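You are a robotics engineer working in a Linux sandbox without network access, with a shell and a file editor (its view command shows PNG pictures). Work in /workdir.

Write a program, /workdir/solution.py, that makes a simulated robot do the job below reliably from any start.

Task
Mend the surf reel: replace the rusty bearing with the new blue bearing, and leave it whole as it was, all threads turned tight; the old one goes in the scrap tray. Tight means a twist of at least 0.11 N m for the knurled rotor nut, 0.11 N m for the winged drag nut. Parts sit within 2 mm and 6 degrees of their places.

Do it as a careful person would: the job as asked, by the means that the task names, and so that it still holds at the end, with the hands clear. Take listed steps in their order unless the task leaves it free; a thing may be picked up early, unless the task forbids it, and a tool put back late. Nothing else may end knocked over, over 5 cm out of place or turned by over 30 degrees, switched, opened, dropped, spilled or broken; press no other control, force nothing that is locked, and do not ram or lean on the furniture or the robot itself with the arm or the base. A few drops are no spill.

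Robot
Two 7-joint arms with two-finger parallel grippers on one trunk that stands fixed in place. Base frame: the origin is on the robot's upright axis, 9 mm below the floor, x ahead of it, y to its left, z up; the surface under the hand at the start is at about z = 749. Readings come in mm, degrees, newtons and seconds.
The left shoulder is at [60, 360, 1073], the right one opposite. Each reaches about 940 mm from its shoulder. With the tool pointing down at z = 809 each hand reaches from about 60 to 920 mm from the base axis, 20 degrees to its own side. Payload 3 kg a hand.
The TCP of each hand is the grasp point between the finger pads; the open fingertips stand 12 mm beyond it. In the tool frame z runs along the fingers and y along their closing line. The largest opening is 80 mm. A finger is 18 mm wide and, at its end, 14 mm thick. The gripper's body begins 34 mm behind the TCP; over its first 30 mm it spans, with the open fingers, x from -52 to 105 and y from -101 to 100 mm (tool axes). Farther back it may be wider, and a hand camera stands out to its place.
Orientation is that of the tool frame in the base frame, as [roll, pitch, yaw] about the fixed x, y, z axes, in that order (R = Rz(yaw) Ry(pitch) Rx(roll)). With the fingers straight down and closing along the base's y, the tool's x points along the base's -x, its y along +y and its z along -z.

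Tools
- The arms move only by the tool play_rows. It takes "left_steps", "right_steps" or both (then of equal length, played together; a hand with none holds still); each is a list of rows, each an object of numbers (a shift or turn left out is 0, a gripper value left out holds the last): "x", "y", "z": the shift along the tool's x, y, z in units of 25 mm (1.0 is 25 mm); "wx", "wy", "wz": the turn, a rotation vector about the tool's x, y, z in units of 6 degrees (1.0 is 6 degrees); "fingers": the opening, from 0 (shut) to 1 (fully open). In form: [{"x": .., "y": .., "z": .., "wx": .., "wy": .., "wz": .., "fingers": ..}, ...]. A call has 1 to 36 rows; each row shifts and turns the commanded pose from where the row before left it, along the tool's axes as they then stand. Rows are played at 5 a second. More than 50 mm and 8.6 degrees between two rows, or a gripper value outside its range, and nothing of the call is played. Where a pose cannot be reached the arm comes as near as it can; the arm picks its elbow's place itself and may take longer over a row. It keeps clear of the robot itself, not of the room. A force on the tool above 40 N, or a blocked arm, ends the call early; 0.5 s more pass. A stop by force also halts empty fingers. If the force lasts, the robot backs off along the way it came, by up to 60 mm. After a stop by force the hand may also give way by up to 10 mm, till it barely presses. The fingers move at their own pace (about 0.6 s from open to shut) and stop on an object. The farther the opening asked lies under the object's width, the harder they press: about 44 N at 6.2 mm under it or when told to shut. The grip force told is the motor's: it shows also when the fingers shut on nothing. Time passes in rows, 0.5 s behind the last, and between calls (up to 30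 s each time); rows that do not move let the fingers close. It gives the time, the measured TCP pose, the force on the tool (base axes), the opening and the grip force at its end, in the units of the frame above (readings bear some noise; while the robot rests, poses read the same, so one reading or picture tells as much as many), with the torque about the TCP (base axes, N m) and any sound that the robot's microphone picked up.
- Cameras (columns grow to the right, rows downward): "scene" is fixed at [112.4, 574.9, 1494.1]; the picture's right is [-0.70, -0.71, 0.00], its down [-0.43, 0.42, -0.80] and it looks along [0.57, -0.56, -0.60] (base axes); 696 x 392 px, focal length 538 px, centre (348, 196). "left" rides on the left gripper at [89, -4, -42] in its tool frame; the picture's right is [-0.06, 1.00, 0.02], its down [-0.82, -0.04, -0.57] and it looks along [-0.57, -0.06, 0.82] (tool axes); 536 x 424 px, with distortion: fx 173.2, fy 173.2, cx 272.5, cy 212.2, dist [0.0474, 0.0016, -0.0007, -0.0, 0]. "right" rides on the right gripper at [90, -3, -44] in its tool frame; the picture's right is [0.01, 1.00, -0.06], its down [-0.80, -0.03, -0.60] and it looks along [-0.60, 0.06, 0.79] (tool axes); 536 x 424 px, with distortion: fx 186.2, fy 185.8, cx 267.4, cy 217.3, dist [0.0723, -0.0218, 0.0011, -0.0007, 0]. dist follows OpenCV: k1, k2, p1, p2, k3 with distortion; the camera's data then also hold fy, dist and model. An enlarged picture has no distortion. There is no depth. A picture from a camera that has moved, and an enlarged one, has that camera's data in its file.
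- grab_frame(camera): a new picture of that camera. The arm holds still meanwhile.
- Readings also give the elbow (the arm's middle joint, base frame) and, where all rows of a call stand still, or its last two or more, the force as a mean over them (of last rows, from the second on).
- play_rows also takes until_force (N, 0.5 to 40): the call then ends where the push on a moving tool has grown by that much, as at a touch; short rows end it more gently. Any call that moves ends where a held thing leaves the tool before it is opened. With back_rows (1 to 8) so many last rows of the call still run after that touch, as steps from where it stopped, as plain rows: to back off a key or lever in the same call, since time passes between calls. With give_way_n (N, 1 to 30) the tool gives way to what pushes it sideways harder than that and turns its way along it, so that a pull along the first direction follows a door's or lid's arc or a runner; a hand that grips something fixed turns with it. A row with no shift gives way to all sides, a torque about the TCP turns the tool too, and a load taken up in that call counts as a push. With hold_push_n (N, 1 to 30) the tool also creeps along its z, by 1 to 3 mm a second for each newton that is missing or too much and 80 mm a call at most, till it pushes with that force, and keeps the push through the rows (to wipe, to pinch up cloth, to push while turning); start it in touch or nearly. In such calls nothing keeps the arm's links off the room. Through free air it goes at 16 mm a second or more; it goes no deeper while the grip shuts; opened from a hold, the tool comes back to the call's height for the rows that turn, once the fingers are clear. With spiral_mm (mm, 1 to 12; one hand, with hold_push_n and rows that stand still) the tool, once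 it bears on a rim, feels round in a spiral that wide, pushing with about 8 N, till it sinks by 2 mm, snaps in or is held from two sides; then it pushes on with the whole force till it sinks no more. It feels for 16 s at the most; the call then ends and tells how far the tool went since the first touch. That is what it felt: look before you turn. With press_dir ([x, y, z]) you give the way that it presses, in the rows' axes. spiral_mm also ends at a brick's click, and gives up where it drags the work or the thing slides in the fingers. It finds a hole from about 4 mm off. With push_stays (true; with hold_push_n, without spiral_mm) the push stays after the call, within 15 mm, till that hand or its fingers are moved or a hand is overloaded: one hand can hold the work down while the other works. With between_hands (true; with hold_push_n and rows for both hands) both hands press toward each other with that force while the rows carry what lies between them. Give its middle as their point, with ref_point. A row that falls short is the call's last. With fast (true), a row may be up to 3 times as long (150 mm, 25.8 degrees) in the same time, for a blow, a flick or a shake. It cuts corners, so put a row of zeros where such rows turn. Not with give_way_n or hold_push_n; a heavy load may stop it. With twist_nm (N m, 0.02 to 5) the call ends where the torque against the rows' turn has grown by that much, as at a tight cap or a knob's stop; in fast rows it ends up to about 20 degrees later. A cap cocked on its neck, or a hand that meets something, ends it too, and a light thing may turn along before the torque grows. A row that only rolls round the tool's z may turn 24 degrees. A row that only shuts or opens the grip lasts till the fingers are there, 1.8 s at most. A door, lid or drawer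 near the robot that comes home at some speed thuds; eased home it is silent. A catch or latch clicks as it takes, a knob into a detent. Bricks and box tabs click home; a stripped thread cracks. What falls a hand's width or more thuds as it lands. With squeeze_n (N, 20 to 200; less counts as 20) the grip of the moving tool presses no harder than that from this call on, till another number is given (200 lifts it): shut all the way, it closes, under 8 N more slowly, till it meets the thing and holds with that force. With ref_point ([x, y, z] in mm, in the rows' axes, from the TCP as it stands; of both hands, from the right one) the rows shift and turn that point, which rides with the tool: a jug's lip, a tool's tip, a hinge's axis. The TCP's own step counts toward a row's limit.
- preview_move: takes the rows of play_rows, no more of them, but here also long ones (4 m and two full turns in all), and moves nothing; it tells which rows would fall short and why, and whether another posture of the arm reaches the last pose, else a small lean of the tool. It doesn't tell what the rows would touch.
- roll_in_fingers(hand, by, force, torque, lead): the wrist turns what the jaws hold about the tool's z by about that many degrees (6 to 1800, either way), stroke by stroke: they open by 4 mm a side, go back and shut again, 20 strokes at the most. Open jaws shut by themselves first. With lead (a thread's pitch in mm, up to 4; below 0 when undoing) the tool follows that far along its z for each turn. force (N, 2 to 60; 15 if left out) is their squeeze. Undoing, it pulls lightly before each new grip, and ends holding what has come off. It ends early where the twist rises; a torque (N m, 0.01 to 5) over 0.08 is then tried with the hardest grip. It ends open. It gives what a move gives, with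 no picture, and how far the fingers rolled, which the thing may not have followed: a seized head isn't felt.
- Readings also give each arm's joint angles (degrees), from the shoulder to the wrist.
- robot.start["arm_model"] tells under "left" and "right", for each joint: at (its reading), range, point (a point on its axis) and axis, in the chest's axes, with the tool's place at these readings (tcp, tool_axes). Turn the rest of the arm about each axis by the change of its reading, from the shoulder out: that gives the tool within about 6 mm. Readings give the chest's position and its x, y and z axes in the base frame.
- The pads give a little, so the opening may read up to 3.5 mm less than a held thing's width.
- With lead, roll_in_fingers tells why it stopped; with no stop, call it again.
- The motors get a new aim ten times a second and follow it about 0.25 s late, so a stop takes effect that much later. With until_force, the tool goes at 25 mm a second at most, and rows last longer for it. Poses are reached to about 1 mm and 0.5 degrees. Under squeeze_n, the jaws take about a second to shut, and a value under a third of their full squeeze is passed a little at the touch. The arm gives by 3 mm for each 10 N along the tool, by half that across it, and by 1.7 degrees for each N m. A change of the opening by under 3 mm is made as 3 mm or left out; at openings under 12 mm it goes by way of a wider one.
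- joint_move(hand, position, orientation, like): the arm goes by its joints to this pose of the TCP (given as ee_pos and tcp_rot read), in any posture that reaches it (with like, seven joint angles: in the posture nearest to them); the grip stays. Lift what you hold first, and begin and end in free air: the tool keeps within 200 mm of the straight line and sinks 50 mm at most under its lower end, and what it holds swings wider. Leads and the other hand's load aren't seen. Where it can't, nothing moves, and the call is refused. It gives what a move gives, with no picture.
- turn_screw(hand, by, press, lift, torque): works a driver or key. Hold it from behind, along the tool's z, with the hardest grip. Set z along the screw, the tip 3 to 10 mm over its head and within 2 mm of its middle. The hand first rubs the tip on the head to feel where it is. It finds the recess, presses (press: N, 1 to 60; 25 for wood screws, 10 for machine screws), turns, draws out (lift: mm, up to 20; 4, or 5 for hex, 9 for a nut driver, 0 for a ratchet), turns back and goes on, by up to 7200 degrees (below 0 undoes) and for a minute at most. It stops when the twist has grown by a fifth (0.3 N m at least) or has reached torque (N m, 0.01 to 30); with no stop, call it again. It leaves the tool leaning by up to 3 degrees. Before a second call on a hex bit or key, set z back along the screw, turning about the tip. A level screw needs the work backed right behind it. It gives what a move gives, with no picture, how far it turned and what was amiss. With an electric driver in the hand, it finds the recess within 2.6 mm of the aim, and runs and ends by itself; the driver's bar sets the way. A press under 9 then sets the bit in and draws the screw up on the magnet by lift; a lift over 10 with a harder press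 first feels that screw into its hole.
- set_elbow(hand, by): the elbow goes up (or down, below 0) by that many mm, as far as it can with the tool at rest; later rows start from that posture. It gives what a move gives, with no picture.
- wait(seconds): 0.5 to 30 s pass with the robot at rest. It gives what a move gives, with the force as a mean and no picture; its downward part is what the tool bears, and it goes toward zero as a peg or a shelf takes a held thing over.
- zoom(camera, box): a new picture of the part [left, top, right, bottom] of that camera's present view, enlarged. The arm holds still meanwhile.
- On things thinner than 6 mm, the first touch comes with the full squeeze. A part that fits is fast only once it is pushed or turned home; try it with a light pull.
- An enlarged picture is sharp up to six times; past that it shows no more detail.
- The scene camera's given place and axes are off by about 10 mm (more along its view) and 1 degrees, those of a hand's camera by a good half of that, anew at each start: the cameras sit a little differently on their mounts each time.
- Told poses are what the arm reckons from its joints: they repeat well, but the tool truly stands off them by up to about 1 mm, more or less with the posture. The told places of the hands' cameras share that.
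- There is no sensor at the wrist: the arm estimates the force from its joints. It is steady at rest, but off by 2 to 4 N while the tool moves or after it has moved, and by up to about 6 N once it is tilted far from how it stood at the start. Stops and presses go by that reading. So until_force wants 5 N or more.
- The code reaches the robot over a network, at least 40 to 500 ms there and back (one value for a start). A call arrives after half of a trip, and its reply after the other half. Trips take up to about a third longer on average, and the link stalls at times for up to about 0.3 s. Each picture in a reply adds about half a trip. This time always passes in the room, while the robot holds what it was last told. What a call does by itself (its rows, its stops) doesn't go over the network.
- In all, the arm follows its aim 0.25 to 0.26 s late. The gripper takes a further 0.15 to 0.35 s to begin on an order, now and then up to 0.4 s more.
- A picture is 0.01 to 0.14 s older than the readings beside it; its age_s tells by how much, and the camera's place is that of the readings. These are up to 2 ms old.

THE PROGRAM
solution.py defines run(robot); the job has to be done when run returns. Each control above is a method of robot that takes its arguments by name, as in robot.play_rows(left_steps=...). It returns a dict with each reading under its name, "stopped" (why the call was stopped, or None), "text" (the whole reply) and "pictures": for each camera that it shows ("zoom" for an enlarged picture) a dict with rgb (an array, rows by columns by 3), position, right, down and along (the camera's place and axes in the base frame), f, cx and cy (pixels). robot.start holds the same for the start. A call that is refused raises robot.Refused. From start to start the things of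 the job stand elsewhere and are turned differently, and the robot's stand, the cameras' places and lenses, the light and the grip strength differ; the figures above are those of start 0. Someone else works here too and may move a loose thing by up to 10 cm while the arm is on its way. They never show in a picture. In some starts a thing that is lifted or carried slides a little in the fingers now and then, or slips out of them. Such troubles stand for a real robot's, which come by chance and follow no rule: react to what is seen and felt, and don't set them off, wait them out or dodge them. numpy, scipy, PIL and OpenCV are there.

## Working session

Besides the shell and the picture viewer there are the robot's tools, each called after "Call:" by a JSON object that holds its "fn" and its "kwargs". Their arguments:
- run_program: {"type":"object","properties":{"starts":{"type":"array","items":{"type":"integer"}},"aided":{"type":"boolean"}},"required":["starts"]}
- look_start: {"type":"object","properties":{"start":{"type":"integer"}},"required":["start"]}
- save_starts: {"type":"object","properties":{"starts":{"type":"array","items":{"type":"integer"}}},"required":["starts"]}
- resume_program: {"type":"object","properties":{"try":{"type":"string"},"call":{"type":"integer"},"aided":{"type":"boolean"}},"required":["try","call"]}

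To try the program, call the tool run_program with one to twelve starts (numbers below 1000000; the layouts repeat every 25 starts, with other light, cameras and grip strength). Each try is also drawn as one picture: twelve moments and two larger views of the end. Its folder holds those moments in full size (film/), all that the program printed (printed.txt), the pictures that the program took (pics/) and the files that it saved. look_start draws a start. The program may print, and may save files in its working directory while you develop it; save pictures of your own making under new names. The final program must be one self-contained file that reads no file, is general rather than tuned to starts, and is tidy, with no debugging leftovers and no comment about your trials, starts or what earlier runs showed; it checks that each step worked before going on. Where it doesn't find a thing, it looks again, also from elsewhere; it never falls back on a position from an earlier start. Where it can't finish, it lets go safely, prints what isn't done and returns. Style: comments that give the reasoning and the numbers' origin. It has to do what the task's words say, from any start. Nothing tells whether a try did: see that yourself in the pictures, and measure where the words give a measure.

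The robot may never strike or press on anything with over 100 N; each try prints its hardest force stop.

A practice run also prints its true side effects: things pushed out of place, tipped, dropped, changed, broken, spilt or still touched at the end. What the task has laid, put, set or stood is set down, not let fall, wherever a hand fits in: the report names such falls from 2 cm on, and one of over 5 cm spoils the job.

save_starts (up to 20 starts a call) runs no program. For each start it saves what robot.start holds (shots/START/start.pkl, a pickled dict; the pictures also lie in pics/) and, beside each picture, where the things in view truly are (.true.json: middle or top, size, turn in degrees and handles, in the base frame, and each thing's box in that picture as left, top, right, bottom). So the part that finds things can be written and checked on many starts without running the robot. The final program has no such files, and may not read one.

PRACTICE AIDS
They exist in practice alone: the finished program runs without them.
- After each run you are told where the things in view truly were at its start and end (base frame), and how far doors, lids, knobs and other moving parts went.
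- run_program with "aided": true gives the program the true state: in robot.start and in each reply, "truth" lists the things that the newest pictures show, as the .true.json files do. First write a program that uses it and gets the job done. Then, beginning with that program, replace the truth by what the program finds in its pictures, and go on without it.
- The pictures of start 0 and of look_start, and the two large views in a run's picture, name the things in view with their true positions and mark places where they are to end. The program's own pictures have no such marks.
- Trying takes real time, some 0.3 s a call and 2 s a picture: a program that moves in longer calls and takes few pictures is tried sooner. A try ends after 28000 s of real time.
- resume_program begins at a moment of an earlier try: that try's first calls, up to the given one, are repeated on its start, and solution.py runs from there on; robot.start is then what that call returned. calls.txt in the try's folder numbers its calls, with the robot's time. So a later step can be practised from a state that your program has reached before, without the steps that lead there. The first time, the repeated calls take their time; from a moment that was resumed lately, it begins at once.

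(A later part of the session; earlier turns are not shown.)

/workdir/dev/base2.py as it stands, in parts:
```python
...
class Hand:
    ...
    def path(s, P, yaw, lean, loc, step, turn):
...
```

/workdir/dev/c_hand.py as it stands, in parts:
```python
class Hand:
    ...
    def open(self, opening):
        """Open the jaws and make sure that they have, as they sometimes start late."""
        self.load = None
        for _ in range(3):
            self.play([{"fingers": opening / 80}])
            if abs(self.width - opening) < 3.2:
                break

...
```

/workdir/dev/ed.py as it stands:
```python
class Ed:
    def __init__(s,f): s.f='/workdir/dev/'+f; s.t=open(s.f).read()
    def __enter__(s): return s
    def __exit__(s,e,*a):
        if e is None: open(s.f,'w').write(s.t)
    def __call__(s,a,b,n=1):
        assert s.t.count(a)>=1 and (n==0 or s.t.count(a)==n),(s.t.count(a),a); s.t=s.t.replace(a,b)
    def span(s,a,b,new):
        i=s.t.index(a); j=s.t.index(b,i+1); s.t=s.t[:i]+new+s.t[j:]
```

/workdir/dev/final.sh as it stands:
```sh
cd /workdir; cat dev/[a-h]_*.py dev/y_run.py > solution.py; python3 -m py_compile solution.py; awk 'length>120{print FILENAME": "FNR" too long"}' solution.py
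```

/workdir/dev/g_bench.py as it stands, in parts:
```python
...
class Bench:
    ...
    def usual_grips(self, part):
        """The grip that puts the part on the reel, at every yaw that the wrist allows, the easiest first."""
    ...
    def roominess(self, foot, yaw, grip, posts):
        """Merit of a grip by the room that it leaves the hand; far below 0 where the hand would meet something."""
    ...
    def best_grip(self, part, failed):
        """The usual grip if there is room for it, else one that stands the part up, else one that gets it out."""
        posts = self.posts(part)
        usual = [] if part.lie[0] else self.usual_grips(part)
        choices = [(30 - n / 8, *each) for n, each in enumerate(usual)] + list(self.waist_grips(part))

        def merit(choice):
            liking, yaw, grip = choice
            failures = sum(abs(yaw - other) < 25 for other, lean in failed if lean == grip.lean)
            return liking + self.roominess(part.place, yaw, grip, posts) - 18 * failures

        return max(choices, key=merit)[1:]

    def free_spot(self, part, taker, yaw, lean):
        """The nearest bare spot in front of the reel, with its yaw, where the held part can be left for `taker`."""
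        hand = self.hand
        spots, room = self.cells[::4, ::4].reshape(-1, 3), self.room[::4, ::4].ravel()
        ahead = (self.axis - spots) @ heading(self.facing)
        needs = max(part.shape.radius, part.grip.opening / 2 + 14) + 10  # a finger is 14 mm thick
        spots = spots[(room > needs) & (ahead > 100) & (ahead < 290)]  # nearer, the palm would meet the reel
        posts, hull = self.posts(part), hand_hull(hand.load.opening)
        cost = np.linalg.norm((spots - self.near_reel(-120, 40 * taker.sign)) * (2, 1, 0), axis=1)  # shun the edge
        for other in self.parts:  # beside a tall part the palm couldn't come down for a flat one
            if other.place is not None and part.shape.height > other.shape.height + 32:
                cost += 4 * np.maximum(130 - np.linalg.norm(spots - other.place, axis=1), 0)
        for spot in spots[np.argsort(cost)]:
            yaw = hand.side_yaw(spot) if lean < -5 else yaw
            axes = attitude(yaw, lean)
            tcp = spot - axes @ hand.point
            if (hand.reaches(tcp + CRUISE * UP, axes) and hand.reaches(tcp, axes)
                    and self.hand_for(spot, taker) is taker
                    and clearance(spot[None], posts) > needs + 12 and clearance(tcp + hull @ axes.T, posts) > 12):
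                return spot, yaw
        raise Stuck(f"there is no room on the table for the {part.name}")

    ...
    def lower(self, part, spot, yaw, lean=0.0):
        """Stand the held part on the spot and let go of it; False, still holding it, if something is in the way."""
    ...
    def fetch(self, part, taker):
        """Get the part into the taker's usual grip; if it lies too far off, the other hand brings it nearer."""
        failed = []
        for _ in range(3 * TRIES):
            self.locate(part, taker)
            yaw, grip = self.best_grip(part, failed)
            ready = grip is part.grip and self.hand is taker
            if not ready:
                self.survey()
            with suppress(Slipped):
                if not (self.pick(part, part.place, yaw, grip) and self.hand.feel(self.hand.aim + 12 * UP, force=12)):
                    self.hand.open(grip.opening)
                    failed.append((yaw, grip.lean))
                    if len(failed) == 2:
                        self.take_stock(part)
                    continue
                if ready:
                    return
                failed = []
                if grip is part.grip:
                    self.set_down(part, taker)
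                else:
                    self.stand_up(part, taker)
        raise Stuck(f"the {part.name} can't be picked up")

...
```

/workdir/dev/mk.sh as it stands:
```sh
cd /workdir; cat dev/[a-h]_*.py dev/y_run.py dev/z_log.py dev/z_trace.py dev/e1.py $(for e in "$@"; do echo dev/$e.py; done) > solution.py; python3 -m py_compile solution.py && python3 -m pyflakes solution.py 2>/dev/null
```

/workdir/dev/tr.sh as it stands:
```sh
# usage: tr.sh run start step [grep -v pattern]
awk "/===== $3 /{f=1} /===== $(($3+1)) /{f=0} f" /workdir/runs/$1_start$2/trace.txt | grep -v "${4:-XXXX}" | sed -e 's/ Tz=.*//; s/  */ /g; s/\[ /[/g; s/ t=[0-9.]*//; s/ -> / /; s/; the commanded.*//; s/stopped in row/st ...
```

Call:
{"fn": "resume_program", "kwargs": {"try": "100_start305", "call": 525, "aided": true}}

```text
start 305: the program ran to its end; ended at 3392 s after 1096 calls; force stops 3, the hardest at 40 N; side effects: surf nut on the floor; picture: runs/104_start305/film.png
truly, at the start (base frame, mm): blue bearing middle [551.0, 162.0, 747.0], turned 173.0 degrees; surf reel rotor middle [583.0, 43.0, 853.0], turned -89.0 degrees; surf reel spool middle [575.0, 43.0, 874.0], turned -89.0 degrees; winged drag nut middle [575.0, 43.0, 909.0], turned -164.0 degrees; scrap tray top [549.0, -163.0, 745.0], turned -105.0 degrees; red pawl middle [503.0, 299.0, 745.0], turned 25.0 degrees; pawl spring middle [640.0, 362.0, 745.0], turned -171.0 degrees; scrap tray middle [549.0, -163.0, 752.0], turned -105.0 degrees; red pawl middle [478.0, 398.0, 745.0], turned -19.0 degrees; fly reel spool middle [735.0, 386.0, 761.0], turned -116.0 degrees; pawl spring middle [606.0, 429.0, 745.0], turned -162.0 degrees
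truly, at the end (base frame, mm): 
/workdir/runs/100_start305/state13.pk
F rusty bearing [-60.  -1. 190.] [-40.  -2.  11.] 0 d=20
!! 1116.8  stopped in row 31 (left hand): the force on the to
L rusty bearing [  0.   0. 190.] [  0.   0. 146.] 19 d=1
UNRECOVERED rusty bearing the rusty bearing wasn't found
!! 1851.4  stopped in row 23 (left hand): the held thing left
slip
L retainer [ -0.  15. 190.] [-35.  18.  10.] 0 d=35
!! 2631.0  stopped in row 25 (left hand): the force on the to
!! 2738.7  stopped in row 4 (left hand): the force on the too
UNRECOVERED retainer the retainer can't be picked up
!! 2893.0  stopped in row 28 (left hand): the held thing left
slip
F rotor nut [-30.  -1. 190.] LOST [  69. 2065.   12.]
V spool [-130.  170.  159.] [-116.  191.   24.] 180 d=26
V spool [-130.  170.  112.] [-114.  166.   24.] 0 d=17
V spool [-130.  170.  190.] [-130.  168.   24.] 0 d=2
V spool [-130.  170.  159.] [-96. 198.  28.] 93 d=45
F spool [-15.  -0. 190.] LOST None
```

```bash
cd /workdir; sh dev/tr.sh 100 304 15 | grep -B7 -A6 "stop " | head -40; echo; sh dev/tr.sh 100 310 10 | grep -B14 -A8 "stop " | head -40; grep -h "force on" runs/0{82,83,92}_*/printed.txt runs/100_*/printed.txt
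```

```text
 move -127.0 25 True #669 l at=[-0.2 -0.4 115.9] y=-127 l=25 w=19.6 F=[3.5 -2.1 -1.3]
 grip 19.1 True #672 l at=[0.1 -0.2 115.9] y=-39 l=25 w=19.6 F=[1.6 1.8 0.3]
 move -127.0 25 True #673 l at=[-0.2 -0.4 115.8] y=-127 l=25 w=19.6 F=[3.5 -1.1 0.1]
 grip 19.1 True #676 l at=[0. -0.2 116. ] y=-39 l=25 w=19.6 F=[1.8 1.9 0.7]
 move -127.0 25 True #677 l at=[-0.2 -0.5 115.9] y=-127 l=25 w=19.6 F=[4.4 -1.2 1.7]
 grip 19.1 True #680 l at=[-0. -0. 115.8] y=-39 l=25 w=19.6 F=[1.3 -0.2 2.2]
 move -127.0 25 True #681 l at=[0. -0.1 115.6] y=-127 l=25 w=19.6 F=[0.8 1.4 -0.9]
 | stop 16 (left hand): force passed its limit at 40 N (the readings are from after the stop)
 grip 19.1 True #684 l at=[0.2 -0.1 115.8] y=-39 l=25 w=19.3 F=[1.2 0.8 -0.6]
 move -127.0 25 True #685 l at=[0.1 -0.3 115.6] y=-127 l=25 w=19.3 F=[3.4 -2.2 -0.1]
 grip 19.1 True #688 l at=[0.1 -0.1 115.8] y=-39 l=25 w=19.3 F=[1.6 0.2 1. ]
 move -127.0 25 True #689 l at=[0. -0.3 115.6] y=-127 l=25 w=19.3 F=[3.3 -1.3 -1.6]
 grip 19.1 True #692 l at=[-0.5 0.5 116.1] y=-39 l=25 w=19.1 F=[1.2 1.6 0.3]
 move -127.0 25 True #693 l at=[0.3 0.3 115.8] y=-127 l=25 w=19.1 F=[5.2 3. -0.9]
--
 move -137.5 -55 True #770 l at=[0.4 0. 144.9] y=-138 l=-55 w=25.3 F=[1.9 1.6 1.3]
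 feel True #770 l at=[0.4 0. 144.9] y=-138 l=-55 w=25.3 F=[1.9 1.6 1.3]
 travel -137.5 -55 25 True #770 l at=[0.4 0. 144.9] y=-138 l=-55 w=25.3 F=[1.9 1.6 1.3]
 settle None #770 l at=[0.4 0. 144.9] y=-138 l=-55 w=25.3 F=[1.9 1.6 1.3]
 move -137.5 -55 True #771 l at=[0. -0.7 113.6] y=-138 l=-55 w=25.3 F=[2.5 2. 1.6]
 feel True #771 l at=[0. -0.7 113.6] y=-138 l=-55 w=25.3 F=[2.5 2. 1.6]
 grip 19.1 True #773 l at=[-0.2 0.2 112.2] y=-122 l=-55 w=18.9 F=[2.4 4.8 2.3]
 | stop 2 (left hand): the torque grew by the amount asked
 move -152.5 -55 False #774 l at=[-0.4 -0.1 112.2] y=-123 l=-55 w=19.1 F=[0.7 4.4 3.2]
 grip 19.1 True #777 l at=[-0. 0.3 112.3] y=-122 l=-55 w=19.1 F=[1.1 4.7 3.3]
 | stop 2 (left hand): the torque grew by the amount asked
 move -152.5 -55 False #778 l at=[-0.2 0.2 112.3] y=-124 l=-55 w=19.1 F=[0.6 4. 3.2]
 grip 19.1 True #781 l at=[-0.1 0.3 112.3] y=-122 l=-55 w=19.1 F=[1.6 2.8 1.9]
 | stop 2 (left hand): the torque grew by the amount asked
 move -152.5 -55 False #782 l at=[-0.2 0.1 112.3] y=-123 l=-55 w=19.1 F=[1.1 1. 0.3]
 grip 19.1 True #785 l at=[-0.1 0.3 111.4] y=-122 l=-55 w=19.1 F=[0.9 3.8 1.3]
 | stop 3 (left hand): the torque grew by the amount asked
 move -152.5 -55 False #786 l at=[-0.4 -0.4 111.4] y=-127 l=-55 w=19.1 F=[0.2 1.1 1.8]
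 grip 19.1 True #789 l at=[0.1 1. 112.2] y=-122 l=-55 w=19.1 F=[1.9 3.7 2. ]
 | stop 2 (left hand): the torque grew by the amount asked
 move -152.5 -55 False #790 l at=[0.1 0.9 112.3] y=-123 l=-55 w=19.1 F=[0.9 4.1 2.6]
 grip 19.1 True #793 l at=[0.1 0.3 112.2] y=-122 l=-55 w=19.1 F=[-0.9 3.9 2.6]
 | stop 3 (left hand): the torque grew by the amount asked
 move -152.5 -55 False #794 l at=[-0.8 -0.4 112.2] y=-131 l=-55 w=19.1 F=[1.8 3.3 -0.2]
 grip 19.1 True #797 l at=[-0.3 -0. 112.2] y=-122 l=-55 w=18.9 F=[0. 3.1 1.7]

===== 10 take off the rusty bearing
 travel 0.0 True #414 l at=[-138.8 7.7 349.8] y=0 l=0 w=43.0 F=[0.2 0.5 0.6]
 move -137.4 -40 True #419 l at=[0.7 0. 135.2] y=-137 l=-40 w=28.1 F=[2. -0.7 0. ]
 feel True #419 l at=[0.7 0. 135.2] y=-137 l=-40 w=28.1 F=[2. -0.7 0. ]
 travel -137.4 -40 28 True #419 l at=[0.7 0. 135.2] y=-137 l=-40 w=28.1 F=[2. -0.7 0. ]
 move True #420 l at=[0.6 -0.2 136.7] y=-137 l=-40 w=28.1 F=[1.8 -0.5 -0.3]
 move True #421 l at=[-0.2 0.3 135.4] y=-137 l=-40 w=28.1 F=[1.7 -1.1 -0.2]
 move True #422 l at=[-0.1 0.1 136.6] y=-137 l=-40 w=28.1 F=[1.3 -0.8 -0.8]
 settle None #422 l at=[-0.1 0.1 136.6] y=-137 l=-40 w=28.1 F=[1.3 -0.8 -0.8]
 move -137.4 -40 True #423 l at=[0.1 -0.2 94.1] y=-137 l=-40 w=28.1 F=[2. -0.1 -0.2]
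 feel True #423 l at=[0.1 -0.2 94.1] y=-137 l=-40 w=28.1 F=[2. -0.1 -0.2]
 | stop 8 (left hand): force changed by as much as was asked
 move -137.4 -40 False #424 l at=[-0.2 -0.3 91. ] y=-137 l=-40 w=28.1 F=[2.4 -0.6 -0.4]
 move -137.4 -40 True #425 l at=[-0.1 0. 93.6] y=-137 l=-40 w=28.1 F=[2.4 -0.7 -0.9]
 | stop 7 (left hand): force changed by as much as was asked
 move -137.4 -40 False #426 l at=[-0.4 0.1 91. ] y=-137 l=-40 w=28.1 F=[2.5 -0.8 -0.1]
 feel False #426 l at=[-0.4 0.1 91. ] y=-137 l=-40 w=28.1 F=[2.5 -0.8 -0.1]
 move -157.4 -40 True #428 l at=[-0.6 -0.2 91.1] y=-157 l=-40 w=28.1 F=[2.4 -1.7 0.3]
 move True #429 l at=[-0.5 -0.3 91.1] y=-157 l=-40 w=28.1 F=[2.2 -1.9 0.1]
 move True #430 l at=[1. 0.2 91.1] y=-157 l=-40 w=28.1 F=[2.1 -1.7 0.8]
 move True #431 l at=[-0.5 -0.5 92. ] y=-157 l=-40 w=28.1 F=[2.3 -1.3 0.7]
 move True #432 l at=[-0.3 0.5 90.9] y=-157 l=-40 w=28.1 F=[2.1 -1.3 0.3]
 move True #433 l at=[0.2 0.5 91. ] y=-157 l=-40 w=28.1 F=[1.9 -1.2 0.2]
--
 move True #442 l at=[0.4 0.1 91. ] y=-117 l=-40 w=27.9 F=[1. -1.9 -0.2]
 settle 0.5 None #442 l at=[0.4 0.1 91. ] y=-117 l=-40 w=27.9 F=[1. -1.9 -0.2]
 grip 20.7 True #443 l at=[-0.3 -0.4 91.2] y=-117 l=-40 w=21.1 F=[1.8 -1.9 -0.2]
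 move -157.4 True #444 l at=[-0.6 -0. 94.3] y=-157 l=-40 w=21.1 F=[0.8 -3.9 -14. ]
 move -117.4 True #445 l at=[-0.6 -0.5 99.4] y=-117 l=-40 w=21.1 F=[1.4 -4. -10.9]
 move -157.4 True #446 l at=[-0.6 -0.4 103.5] y=-157 l=-40 w=21.1 F=[-1.8 -3.2 -13.1]
 move -117.4 True #447 l at=[-0.5 -0.5 108.2] y=-117 l=-40 w=21.1 F=[0.9 -5. -10.8]
 move -157.4 True #448 l at=[-0.6 -0.3 113.6] y=-157 l=-40 w=21.1 F=[-0.7 -3.3 -10.4]
 move -117.4 True #449 l at=[-0.7 0.1 121.5] y=-117 l=-40 w=21.1 F=[1.7 -1.3 -0.5]
 move -157.4 True #450 l at=[-0.1 -0.1 128.9] y=-157 l=-40 w=21.1 F=[2. 0. -0.6]
 move -157.4 -40 True #451 l at=[0. -0.3 171.5] y=-157 l=-40 w=21.1 F=[2. -1.1 -1.3]
 move -137.4 -40 True #453 l at=[-190.2 120.7 12.3] y=-137 l=-40 w=21.1 F=[2.1 -0.5 0.1]
 feel True #453 l at=[-190.2 120.7 12.3] y=-137 l=-40 w=21.1 F=[2.1 -0.5 0.1]
 travel -137.4 -40 True #453 l at=[-190.2 120.7 12.3] y=-137 l=-40 w=21.1 F=[2.1 -0.5 0.1]
 | stop 7 (left hand): force passed its limit at 40 N (the readings are from after the stop)
 move -137.4 -40 False #454 l at=[-189.6 120.6 0.1] y=-137 l=-40 w=21.1 F=[2.1 -1.2 0.3]
!! 1254.1 15 nut stopped in row 16 (left hand): the force on the to
!! 1372.5 15 nut stopped in row 16 (left hand): the force on the to
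!! 926.3 10 bearing stopped in row 1 (left hand): the force on the too
!! 1136.6 12 bearing stopped in row 3 (left hand): the force on the too
!! 1046.0 12 bearing stopped in row 4 (right hand): the force on the to
!! 1218.5 12 bearing stopped in row 3 (left hand): the force on the too
!! 1155.0 12 bearing stopped in row 1 (left hand): the force on the too
!! 1125.1 12 bearing stopped in row 3 (left hand): the force on the too
!! 1295.7 12 bearing stopped in row 2 (right hand): the force on the to
!! 1502.1 15 nut stopped in row 16 (left hand): the force on the to
!! 2112.3 20 nut stopped in row 1 (left hand): the force on the too
!! 1511.3 15 nut stopped in row 16 (left hand): the force on the to
!! 903.8 10 bearing stopped in row 7 (left hand): the force on the too
```

```bash
cd /workdir; python3 - <<'E'
import sys
sys.path.insert(0,'/workdir/dev')
from ed import Ed
with Ed('h_job.py') as e:
    e('''        if part is self.rotor and abs(''','''        if part is self.spool:
            return self.bench.facing + self.hand.yaw  # it is set down at yaw 0, so this turns it back as it was
        if part is self.rotor and abs(''')
E
sh dev/final.sh; wc -l solution.py; grep -n "pickle\|open(\"\|open('\|truth\|print(" solution.py
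```

```text
1573 solution.py
1550:                print(f"Couldn't {name}: {trouble}.")
1573:    print("Not done: " + "; ".join(undone) + "." if undone else "The reel is mended.")
```

Call:
{"fn": "run_program", "kwargs": {"starts": [12,13,14,15,16,17,18,19,20,21]}}

```text
start 12: the program ran to its end; ended at 2582 s after 1286 calls; force stops 2, the hardest at 63 N; side effects: none; picture: runs/105_start12/film.png
truly, at the start (base frame, mm): blue bearing middle [494.0, 7.0, 740.0], turned 108.0 degrees; surf reel rotor middle [655.0, -91.0, 847.0], turned -96.0 degrees; surf reel spool middle [646.0, -90.0, 867.0], turned -96.0 degrees; winged drag nut middle [646.0, -90.0, 901.0], turned 25.0 degrees; scrap tray top [763.0, 38.0, 738.0], turned 61.0 degrees; red pawl middle [619.0, 196.0, 738.0], turned 21.0 degrees; bronze click wheel middle [604.0, 319.0, 738.0], turned -47.0 degrees; red pawl middle [705.0, 217.0, 738.0], turned -12.0 degrees; pawl spring middle [688.0, 144.0, 738.0], turned 149.0 degrees; pawl spring middle [698.0, 306.0, 738.0], turned 154.0 degrees; wooden grip middle [675.0, 443.0, 747.0], turned -114.0 degrees; fly reel spool middle [805.0, 259.0, 754.0], turned -80.0 degrees; gear cover middle [571.0, -554.0, 753.0], turned -80.0 degrees
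truly, at the end (base frame, mm): surf reel rotor middle [654.0, -91.0, 847.0], turned -96.0 degrees; surf reel spool middle [647.0, -90.0, 867.0], turned -105.0 degrees; winged drag nut middle [646.0, -90.0, 901.0], turned 179.0 degrees; rusty bearing middle [761.0, 37.0, 744.0], turned 144.0 degrees; scrap tray top [763.0, 38.0, 738.0], turned 61.0 degrees; gear bridge middle [441.0, -557.0, 771.0], turned -19.0 degrees; brass drive gear middle [391.0, -657.0, 739.0], turned -109.0 degrees
The reel is mended.

start 13: the program ran to its end; ended at 1293 s after 609 calls; force stops 0; side effects: none; picture: runs/105_start13/film.png
truly, at the start (base frame, mm): blue bearing middle [669.0, 155.0, 743.0], turned 139.0 degrees; surf reel rotor middle [793.0, 126.0, 849.0], turned -85.0 degrees; surf reel spool middle [785.0, 125.0, 869.0], turned -85.0 degrees; winged drag nut middle [785.0, 125.0, 903.0], turned -85.0 degrees; scrap tray top [805.0, -20.0, 741.0], turned -65.0 degrees; red pawl middle [691.0, 392.0, 741.0], turned 82.0 degrees; red pawl middle [707.0, 445.0, 741.0], turned -45.0 degrees; bronze click wheel middle [713.0, 497.0, 741.0], turned -52.0 degrees; wooden grip middle [696.0, 572.0, 750.0], turned -139.0 degrees; gear bridge middle [667.0, -360.0, 774.0], turned -64.0 degrees; pawl spring middle [802.0, 440.0, 741.0], turned -109.0 degrees
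truly, at the end (base frame, mm): blue bearing middle [669.0, 155.0, 743.0], turned 139.0 degrees; bearing retainer middle [565.0, 194.0, 742.0], turned -86.0 degrees; clicker gear middle [595.0, 134.0, 740.0], turned 2.0 degrees; red spool shim middle [665.0, 24.0, 740.0], turned 2.0 degrees; surf reel spool middle [634.0, 284.0, 762.0], turned -90.0 degrees; knurled rotor nut middle [606.0, 44.0, 744.0], turned -99.0 degrees; winged drag nut middle [655.0, 95.0, 747.0], turned -180.0 degrees; rusty bearing middle [646.0, -36.0, 743.0], turned -81.0 degrees; scrap tray top [805.0, -20.0, 741.0], turned -65.0 degrees
Couldn't put the rusty bearing in the scrap tray: the rusty bearing isn't in the scrap tray.
Not done: put the rusty bearing in the scrap tray; fit the blue bearing; refit the retainer; refit the rotor; refit and tighten the rotor nut; turn the rotor back; refit the clicker gear; refit the shim; refit the spool; refit and tighten the drag nut; check the reel; check the scrap tray.

start 14: the program ran to its end; ended at 2376 s after 1052 calls; force stops 0; side effects: none; picture: runs/105_start14/film.png
truly, at the start (base frame, mm): blue bearing middle [795.0, 231.0, 736.0], turned 174.0 degrees; surf reel rotor middle [795.0, 75.0, 843.0], turned -88.0 degrees; surf reel spool middle [786.0, 74.0, 863.0], turned -88.0 degrees; winged drag nut middle [786.0, 74.0, 897.0], turned 113.0 degrees; scrap tray top [779.0, -101.0, 734.0], turned -106.0 degrees; scrap tray middle [779.0, -101.0, 742.0], turned -106.0 degrees
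truly, at the end (base frame, mm): blue bearing middle [787.0, 74.0, 824.0], turned -141.0 degrees; surf reel rotor middle [795.0, 75.0, 843.0], turned -88.0 degrees; clicker gear middle [786.0, 74.0, 855.0], turned -93.0 degrees; red spool shim middle [786.0, 74.0, 860.0], turned -77.0 degrees; surf reel spool middle [786.0, 74.0, 863.0], turned -91.0 degrees; knurled rotor nut middle [786.0, 74.0, 843.0], turned 124.0 degrees; winged drag nut middle [786.0, 74.0, 897.0], turned 179.0 degrees; rusty bearing middle [775.0, -100.0, 740.0], turned 82.0 degrees; scrap tray top [779.0, -101.0, 734.0], turned -106.0 degrees
The reel is mended.

start 15: the program ran to its end; ended at 2039 s after 1033 calls; force stops 0; side effects: none; picture: runs/105_start15/film.png
truly, at the start (base frame, mm): blue bearing middle [709.0, 124.0, 738.0], turned 76.0 degrees; surf reel rotor middle [650.0, -18.0, 845.0], turned -85.0 degrees; surf reel spool middle [642.0, -19.0, 865.0], turned -85.0 degrees; winged drag nut middle [642.0, -19.0, 899.0], turned -85.0 degrees; scrap tray top [571.0, -155.0, 737.0], turned -100.0 degrees; red pawl middle [554.0, 250.0, 737.0], turned 73.0 degrees; red pawl middle [549.0, 316.0, 737.0], turned 8.0 degrees; scrap tray middle [571.0, -155.0, 744.0], turned -100.0 degrees; pawl spring middle [658.0, 221.0, 737.0], turned -141.0 degrees; pawl spring middle [638.0, 308.0, 737.0], turned 173.0 degrees; wooden grip middle [528.0, 466.0, 745.0], turned -73.0 degrees; bronze click wheel middle [638.0, 410.0, 736.0], turned -123.0 degrees; gear cover middle [688.0, -491.0, 752.0], turned -111.0 degrees; gear bridge middle [531.0, -518.0, 770.0], turned -32.0 degrees; fly reel spool middle [763.0, 275.0, 753.0], turned -98.0 degrees
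truly, at the end (base frame, mm): blue bearing middle [642.0, -19.0, 826.0], turned -173.0 degrees; bearing retainer middle [642.0, -19.0, 829.0], turned -106.0 degrees; surf reel rotor middle [650.0, -19.0, 845.0], turned -84.0 degrees; clicker gear middle [642.0, -19.0, 857.0], turned -88.0 degrees; red spool shim middle [642.0, -19.0, 862.0], turned -88.0 degrees; surf reel spool middle [642.0, -19.0, 865.0], turned -86.0 degrees; knurled rotor nut middle [642.0, -19.0, 846.0], turned -140.0 degrees; winged drag nut middle [642.0, -19.0, 899.0], turned 162.0 degrees; rusty bearing middle [569.0, -156.0, 742.0], turned -74.0 degrees; scrap tray top [571.0, -155.0, 737.0], turned -100.0 degrees
The reel is mended.

start 16: the program ran to its end; ended at 2181 s after 1078 calls; force stops 0; side effects: none; picture: runs/105_start16/film.png
truly, at the start (base frame, mm): blue bearing middle [659.0, 250.0, 751.0], turned 95.0 degrees; surf reel rotor middle [770.0, 77.0, 857.0], turned -87.0 degrees; surf reel spool middle [761.0, 76.0, 878.0], turned -87.0 degrees; winged drag nut middle [761.0, 76.0, 912.0], turned -87.0 degrees; scrap tray top [648.0, -14.0, 749.0], turned -80.0 degrees; scrap tray middle [648.0, -14.0, 756.0], turned -80.0 degrees
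truly, at the end (base frame, mm): surf reel rotor middle [770.0, 78.0, 857.0], turned -87.0 degrees; surf reel spool middle [761.0, 76.0, 878.0], turned -89.0 degrees; winged drag nut middle [761.0, 76.0, 912.0], turned 179.0 degrees; rusty bearing middle [647.0, -14.0, 755.0], turned -89.0 degrees; scrap tray top [648.0, -14.0, 749.0], turned -80.0 degrees
The reel is mended.

start 17: the program ran to its end; ended at 2099 s after 1021 calls; force stops 0; side effects: none; picture: runs/105_start17/film.png
truly, at the start (base frame, mm): blue bearing middle [435.0, 159.0, 736.0], turned 25.0 degrees; surf reel rotor middle [580.0, -1.0, 842.0], turned -96.0 degrees; surf reel spool middle [572.0, 0.0, 863.0], turned -96.0 degrees; winged drag nut middle [572.0, 0.0, 897.0], turned -96.0 degrees; scrap tray top [503.0, -193.0, 734.0], turned -53.0 degrees; pawl spring middle [623.0, 223.0, 734.0], turned -130.0 degrees; scrap tray middle [503.0, -193.0, 741.0], turned -53.0 degrees; gear cover middle [573.0, -485.0, 749.0], turned -133.0 degrees; red pawl middle [533.0, 326.0, 734.0], turned -5.0 degrees; fly reel spool middle [741.0, 331.0, 750.0], turned -75.0 degrees; surf reel leaflet middle [855.0, -145.0, 863.0], turned -105.0 degrees; red pawl middle [602.0, 399.0, 734.0], turned -14.0 degrees; bronze click wheel middle [552.0, 388.0, 734.0], turned -144.0 degrees; pawl spring middle [672.0, 400.0, 734.0], turned 152.0 degrees; gear bridge middle [411.0, -464.0, 767.0], turned -54.0 degrees
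truly, at the end (base frame, mm): surf reel rotor middle [580.0, -1.0, 842.0], turned -97.0 degrees; surf reel spool middle [572.0, -1.0, 863.0], turned -99.0 degrees; winged drag nut middle [572.0, 0.0, 897.0], turned 179.0 degrees; rusty bearing middle [504.0, -193.0, 740.0], turned -61.0 degrees; scrap tray top [503.0, -193.0, 734.0], turned -53.0 degrees; brass drive gear middle [325.0, -540.0, 735.0], turned -145.0 degrees
The reel is mended.

start 18: the program ran to its end; ended at 2220 s after 975 calls; force stops 0; side effects: none; picture: runs/105_start18/film.png
truly, at the start (base frame, mm): blue bearing middle [576.0, 108.0, 746.0], turned -23.0 degrees; surf reel rotor middle [770.0, 19.0, 852.0], turned -83.0 degrees; surf reel spool middle [762.0, 18.0, 873.0], turned -83.0 degrees; winged drag nut middle [762.0, 18.0, 906.0], turned -83.0 degrees; scrap tray top [742.0, -101.0, 744.0], turned -100.0 degrees; red pawl middle [713.0, 254.0, 744.0], turned -2.0 degrees; red pawl middle [661.0, 330.0, 744.0], turned -55.0 degrees; pawl spring middle [731.0, 332.0, 744.0], turned -152.0 degrees; bronze click wheel middle [643.0, 386.0, 744.0], turned -65.0 degrees; scrap tray middle [742.0, -101.0, 751.0], turned -100.0 degrees; gear bridge middle [657.0, -482.0, 777.0], turned -83.0 degrees; wooden grip middle [660.0, 443.0, 753.0], turned -103.0 degrees
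truly, at the end (base frame, mm): blue bearing middle [762.0, 18.0, 834.0], turned -16.0 degrees; bearing retainer middle [762.0, 18.0, 836.0], turned -83.0 degrees; surf reel rotor middle [770.0, 19.0, 852.0], turned -83.0 degrees; clicker gear middle [762.0, 18.0, 864.0], turned -85.0 degrees; red spool shim middle [762.0, 18.0, 870.0], turned -80.0 degrees; surf reel spool middle [762.0, 18.0, 873.0], turned -84.0 degrees; knurled rotor nut middle [762.0, 18.0, 853.0], turned -148.0 degrees; winged drag nut middle [762.0, 18.0, 907.0], turned 165.0 degrees; rusty bearing middle [739.0, -100.0, 750.0], turned 22.0 degrees; scrap tray top [742.0, -101.0, 744.0], turned -100.0 degrees
The reel is mended.

start 19: the program ran to its end; ended at 2001 s after 1018 calls; force stops 0; side effects: none; picture: runs/105_start19/film.png
truly, at the start (base frame, mm): blue bearing middle [677.0, 38.0, 751.0], turned -114.0 degrees; surf reel rotor middle [753.0, -49.0, 858.0], turned -89.0 degrees; surf reel spool middle [745.0, -49.0, 878.0], turned -89.0 degrees; winged drag nut middle [745.0, -49.0, 912.0], turned 8.0 degrees; scrap tray top [718.0, -215.0, 749.0], turned -98.0 degrees; red pawl middle [666.0, 220.0, 749.0], turned -3.0 degrees; red pawl middle [652.0, 281.0, 749.0], turned -58.0 degrees; scrap tray middle [718.0, -215.0, 756.0], turned -98.0 degrees; bronze click wheel middle [695.0, 337.0, 749.0], turned -51.0 degrees; gear bridge middle [613.0, -509.0, 782.0], turned -115.0 degrees; gear cover middle [751.0, -494.0, 764.0], turned -121.0 degrees; pawl spring middle [782.0, 297.0, 749.0], turned 151.0 degrees; wooden grip middle [711.0, 401.0, 758.0], turned -86.0 degrees
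truly, at the end (base frame, mm): blue bearing middle [745.0, -49.0, 839.0], turned -21.0 degrees; surf reel rotor middle [753.0, -50.0, 858.0], turned -90.0 degrees; surf reel spool middle [744.0, -49.0, 878.0], turned -90.0 degrees; winged drag nut middle [745.0, -49.0, 912.0], turned 163.0 degrees; rusty bearing middle [716.0, -216.0, 755.0], turned -69.0 degrees; scrap tray top [718.0, -215.0, 749.0], turned -98.0 degrees
The reel is mended.

start 20: the program ran to its end; ended at 1980 s after 1031 calls; force stops 2, the hardest at 40 N; side effects: none; picture: runs/105_start20/film.png
truly, at the start (base frame, mm): blue bearing middle [388.0, 111.0, 752.0], turned 52.0 degrees; surf reel rotor middle [594.0, 75.0, 859.0], turned -87.0 degrees; surf reel spool middle [586.0, 75.0, 879.0], turned -87.0 degrees; winged drag nut middle [586.0, 75.0, 913.0], turned -87.0 degrees; scrap tray top [558.0, -75.0, 751.0], turned -109.0 degrees
truly, at the end (base frame, mm): surf reel rotor middle [594.0, 76.0, 859.0], turned -87.0 degrees; surf reel spool middle [586.0, 75.0, 879.0], turned -93.0 degrees; winged drag nut middle [586.0, 75.0, 913.0], turned 165.0 degrees; rusty bearing middle [557.0, -76.0, 756.0], turned -113.0 degrees; scrap tray top [558.0, -75.0, 751.0], turned -109.0 degrees; brass drive gear middle [419.0, -491.0, 752.0], turned -130.0 degrees; twin grip handle middle [515.0, -666.0, 762.0], turned -128.0 degrees
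The reel is mended.

start 21: the program ran to its end; ended at 1995 s after 996 calls; force stops 0; side effects: none; picture: runs/105_start21/film.png
truly, at the start (base frame, mm): blue bearing middle [759.0, -98.0, 744.0], turned -141.0 degrees; surf reel rotor middle [778.0, 48.0, 851.0], turned -87.0 degrees; surf reel spool middle [770.0, 47.0, 871.0], turned -87.0 degrees; winged drag nut middle [770.0, 47.0, 905.0], turned -87.0 degrees; scrap tray top [547.0, 152.0, 742.0], turned -26.0 degrees; gear bridge middle [638.0, -404.0, 775.0], turned -59.0 degrees
truly, at the end (base frame, mm): surf reel rotor middle [778.0, 48.0, 851.0], turned -88.0 degrees; surf reel spool middle [770.0, 48.0, 871.0], turned -92.0 degrees; winged drag nut middle [770.0, 47.0, 905.0], turned 179.0 degrees; rusty bearing middle [546.0, 152.0, 748.0], turned -28.0 degrees; scrap tray top [547.0, 152.0, 742.0], turned -26.0 degrees
The reel is mended.
```

```bash
cd /workdir; cp solution.py dev/old/solution_105.py; mkdir -p dev/old/v7; cp dev/[a-h]_*.py dev/old/v7/; ls runs/105_start13 runs/105_start13/pics | head -80 | tr '\n' ' '; grep -v play_rows runs/105_start13/calls.txt | tail -42 | tr '\n' ';'; grep -v "play_rows$\|zoom$\|grab_frame$" runs/105_start12/calls.txt
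```

```text
runs/105_start13: calls.txt film film.png pics printed.txt solution.py  runs/105_start13/pics: 000_left.json 000_left.png 000_right.json 000_right.png 000_scene.json 000_scene.png 005_zoom.json 005_zoom.png 009_zoom.json 009_zoom.png 012_zoom.json 012_zoom.png 016_zoom.json 016_zoom.png 020_zoom.json 020_zoom.png 023_zoom.json 023_zoom.png 027_zoom.json 027_zoom.png 030_left.json 030_left.png 034_left.json 034_left.png 037_left.json 037_left.png 041_zoom.json 041_zoom.png 044_zoom.json 044_zoom.png 048_zoom.json 048_zoom.png 052_left.json 052_left.png 055_zoom.json 055_zoom.png 059_zoom.json 059_zoom.png 159_left.json 159_left.png 203_left.json 203_left.png 218_left.json 218_left.png 233_left.json 233_left.png 236_zoom.json 236_zoom.png 239_zoom.json 239_zoom.png 252_zoom.json 252_zoom.png 256_zoom.json 256_zoom.png 282_zoom.json 282_zoom.png 286_zoom.json 286_zoom.png 296_zoom.json 296_zoom.png 300_zoom.json 300_zoom.png 439_left.json 439_left.png 442_zoom.json 442_zoom.png 445_zoom.json 445_zoom.png 465_left.json 465_left.png 485_left.json 130 223.2 s grab_frame;169 287.5 s grab_frame;183 320.0 s grab_frame;196 351.7 s grab_frame;199 356.2 s zoom;202 359.9 s zoom;214 384.1 s zoom;217 387.8 s zoom;242 426.9 s zoom;245 430.7 s zoom;255 449.1 s zoom;258 452.7 s zoom;388 758.1 s grab_frame;391 760.9 s zoom;394 764.7 s zoom;413 812.4 s grab_frame;432 858.3 s grab_frame;465 934.8 s zoom;468 938.4 s zoom;471 941.7 s grab_frame;476 952.5 s zoom;479 955.2 s zoom;482 958.8 s zoom;492 989.1 s joint_move;502 1020.5 s zoom;505 1024.2 s zoom;508 1031.4 s grab_frame;513 1042.1 s zoom;516 1045.8 s zoom;527 1076.4 s joint_move;537 1108.5 s zoom;540 1112.2 s zoom;543 1119.5 s grab_frame;548 1132.4 s zoom;551 1136.0 s zoom;564 1167.8 s joint_move;575 1199.9 s zoom;578 1203.6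 s zoom;581 1211.0 s grab_frame;586 1223.8 s zoom;589 1227.5 s zoom;600 1258.1 s joint_move;43 63.5 s joint_move
809 1579.9 s joint_move
847 1684.0 s joint_move
1158 2326.9 s joint_move
```

View /workdir/runs/105_start13/film.png

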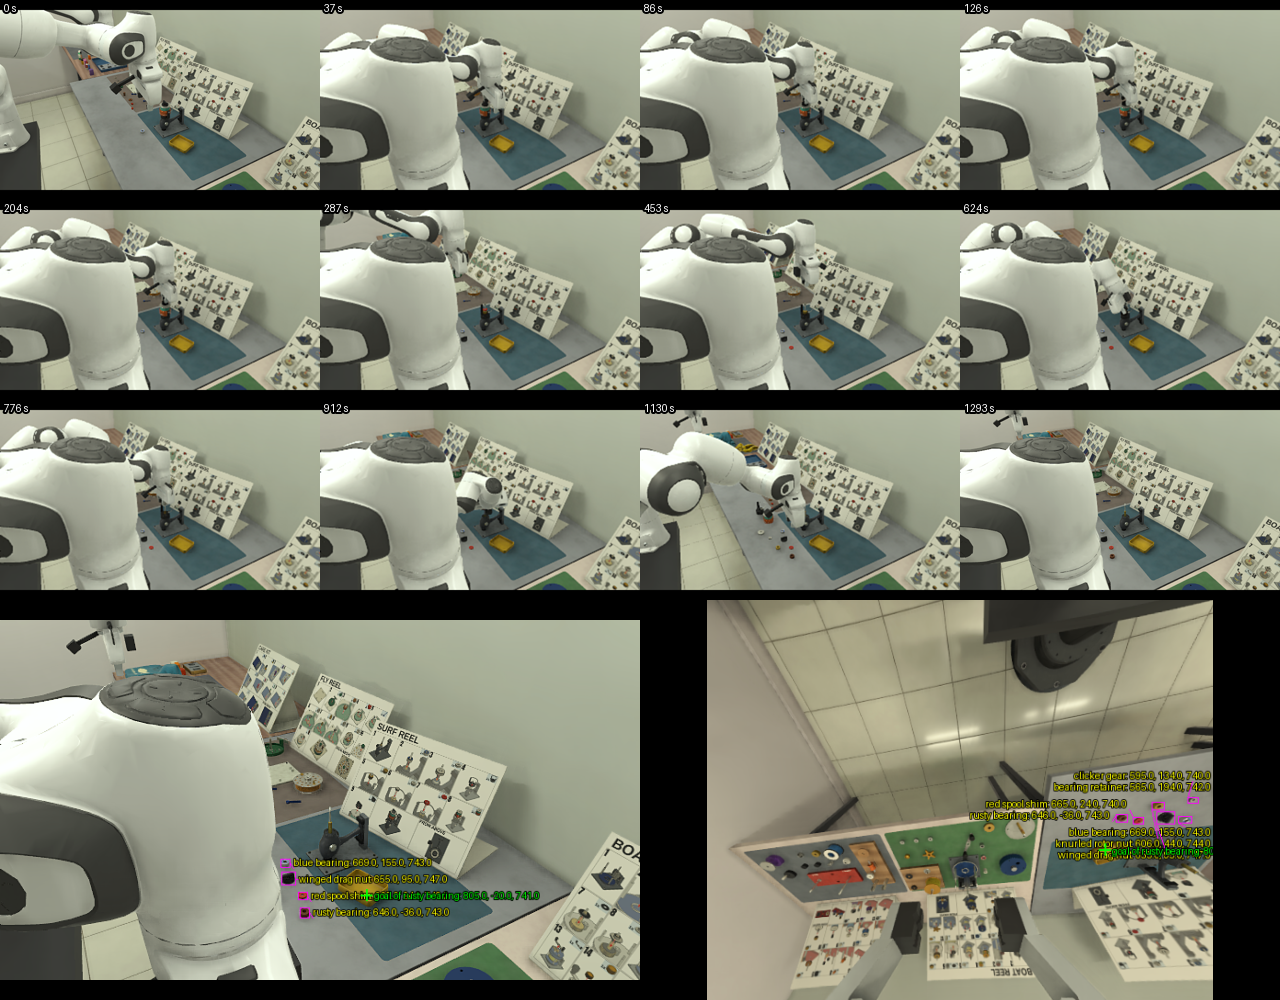

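View /workdir/runs/105_start12/film.png

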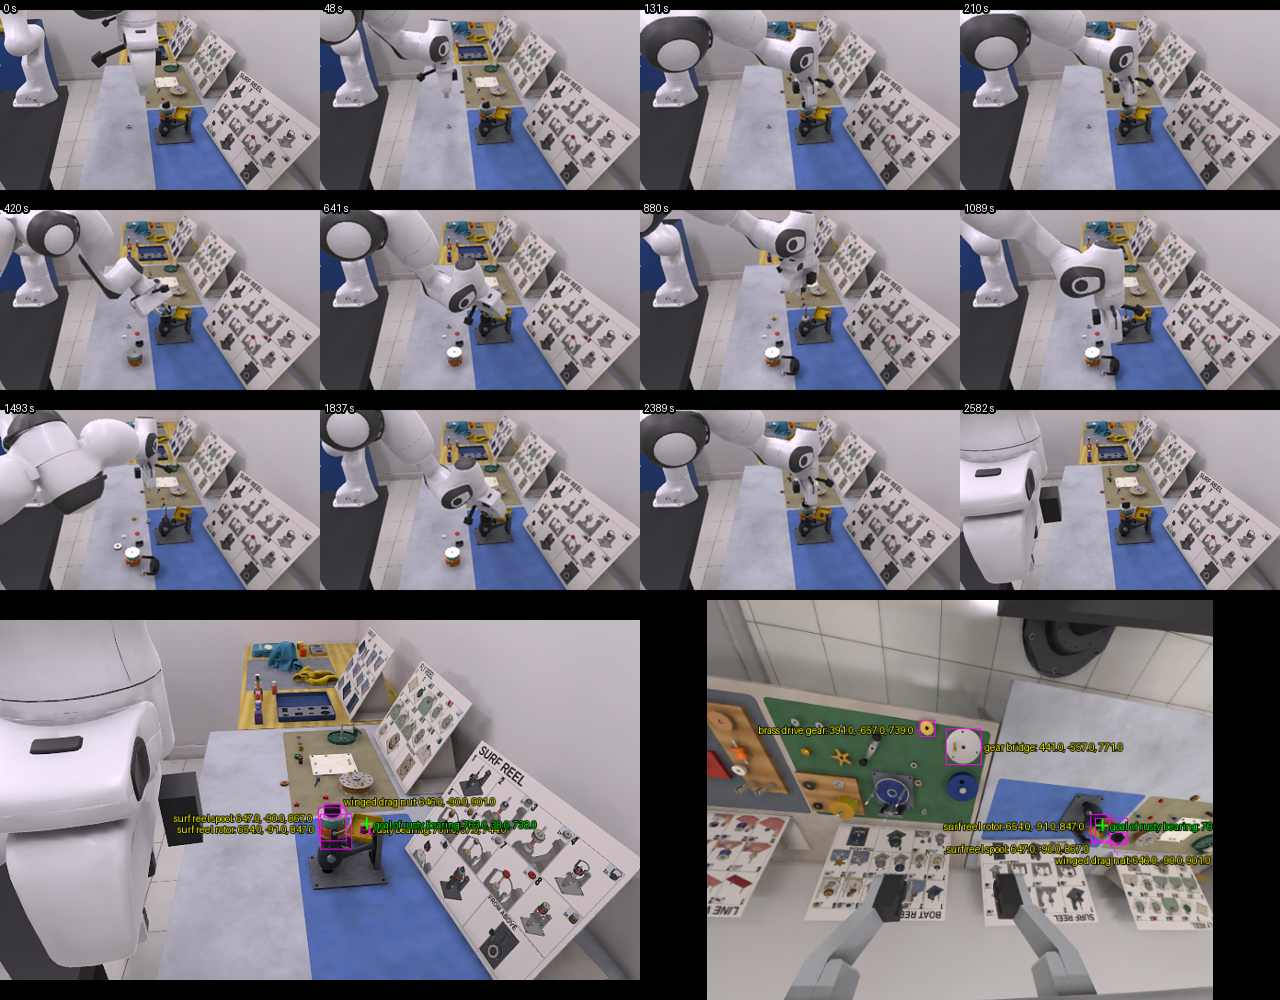

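```bash
cd /workdir; python3 - <<'E'
import sys
sys.path.insert(0,'/workdir/dev')
from ed import Ed
with Ed('g_bench.py') as e:
    e('''    def free_spot(self''','''    def pose_in_tray(self, part, floor):
        """The yaw and lean that leave the hand most room there. It leans only as far as it must, to reach farther."""
        posts = self.posts(part)

        def merit(pose):
            yaw, lean = pose
            return round(self.roominess(floor, yaw, replace(part.grip, lean=lean), posts) / 4) - abs(lean) / 2

        return max(product([yaw for yaw, _ in self.usual_grips(part)], (0, 12, 24, -35)), key=merit)

    def free_spot(self''')
    e('''            posts = self.posts(part)
            yaw, _ = max(self.usual_grips(part), key=lambda each: round(self.roominess(floor, *each, posts) / 4))
            with suppress(Slipped):
                if not self.lower(part, floor, yaw):''','''            with suppress(Slipped):
                if not self.lower(part, floor, *self.pose_in_tray(part, floor)):''')
E
sh dev/final.sh; sh dev/mk.sh; python3 - <<'E'
import json,glob
for s in (12,20):
  L=[l.split() for l in open(f'/workdir/runs/105_start{s}/calls.txt')]
  print(s,' '.join(f"{l[0]}:{float(l[1]):.0f}{l[3][0]}" for l in L if l[3]!='play_rows'))
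E
```

```text
12 4:8z 7:12z 10:16z 13:19z 16:22z 19:24z 22:32z 25:34g 28:39g 31:43g 34:45z 37:48z 40:52z 43:64j 46:67g 49:70z 52:73z 130:236g 164:295g 177:326g 192:359g 195:362z 198:366z 211:390z 214:394z 235:428z 238:432z 250:451z 253:454z 380:748g 383:751z 386:755z 402:785z 405:788z 416:813z 419:817z 435:844z 438:848z 448:870z 451:873z 462:895z 465:899z 480:920z 483:924z 492:942z 495:946z 504:962z 507:966z 516:981z 519:985z 528:1001z 531:1005z 541:1022z 544:1026z 553:1042z 556:1046z 565:1061z 568:1065z 578:1082g 581:1086z 584:1089z 587:1106g 600:1147g 638:1230z 641:1234z 644:1239g 649:1250z 652:1252z 655:1256z 668:1291z 671:1294z 674:1302g 677:1305z 680:1309z 683:1316g 688:1328z 691:1332z 694:1339g 710:1383z 713:1387z 726:1423z 729:1427z 732:1434g 737:1446z 740:1450z 753:1476z 756:1480z 759:1487g 762:1490z 765:1494z 804:1569z 807:1573z 809:1580j 827:1625z 830:1629z 833:1642g 847:1684j 850:1690z 853:1693z 871:1741z 874:1745z 892:1788z 895:1792z 1007:2055z 1010:2059z 1020:2080z 1023:2084z 1066:2150z 1069:2153z 1085:2177z 1088:2181z 1099:2205z 1102:2208z 1105:2211z 1108:2215z 1123:2248z 1126:2252z 1147:2297z 1150:2301z 1158:2327j 1168:2345z 1171:2349z 1254:2531z 1257:2535z 1260:2539z 1263:2543z 1266:2545z 1269:2548z 1275:2563z 1278:2566z 1281:2574g
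20 4:7z 7:11z 10:15z 13:18z 16:20z 19:23z 22:30z 25:32g 28:36g 31:39g 34:41z 37:44z 40:47z 43:55j 46:60z 49:63z 52:66z 55:70z 58:77g 61:81z 64:85z 153:240g 181:291g 195:323g 211:358g 214:362z 217:366z 229:389z 232:393z 253:428z 256:432z 269:453z 272:457z 395:743g 398:746z 401:749z 415:790g 431:834g 472:915z 475:918z 478:922g 481:926z 484:930z 498:971z 501:974z 504:982g 507:985z 510:988z 551:1063z 554:1066z 567:1098j 578:1121z 581:1124z 597:1174z 600:1178z 624:1221z 627:1225z 739:1483z 742:1486z 753:1509z 756:1512z 799:1576z 802:1580z 812:1597z 815:1601z 835:1628z 838:1632z 841:1639j 844:1646z 847:1649z 866:1686z 869:1689z 889:1731z 892:1734z 912:1778z 915:1781z 1004:1946z 1007:1951z 1010:1954z 1013:1958z 1016:1960z 1019:1962z 1022:1966z 1025:1969z 1028:1972g
```

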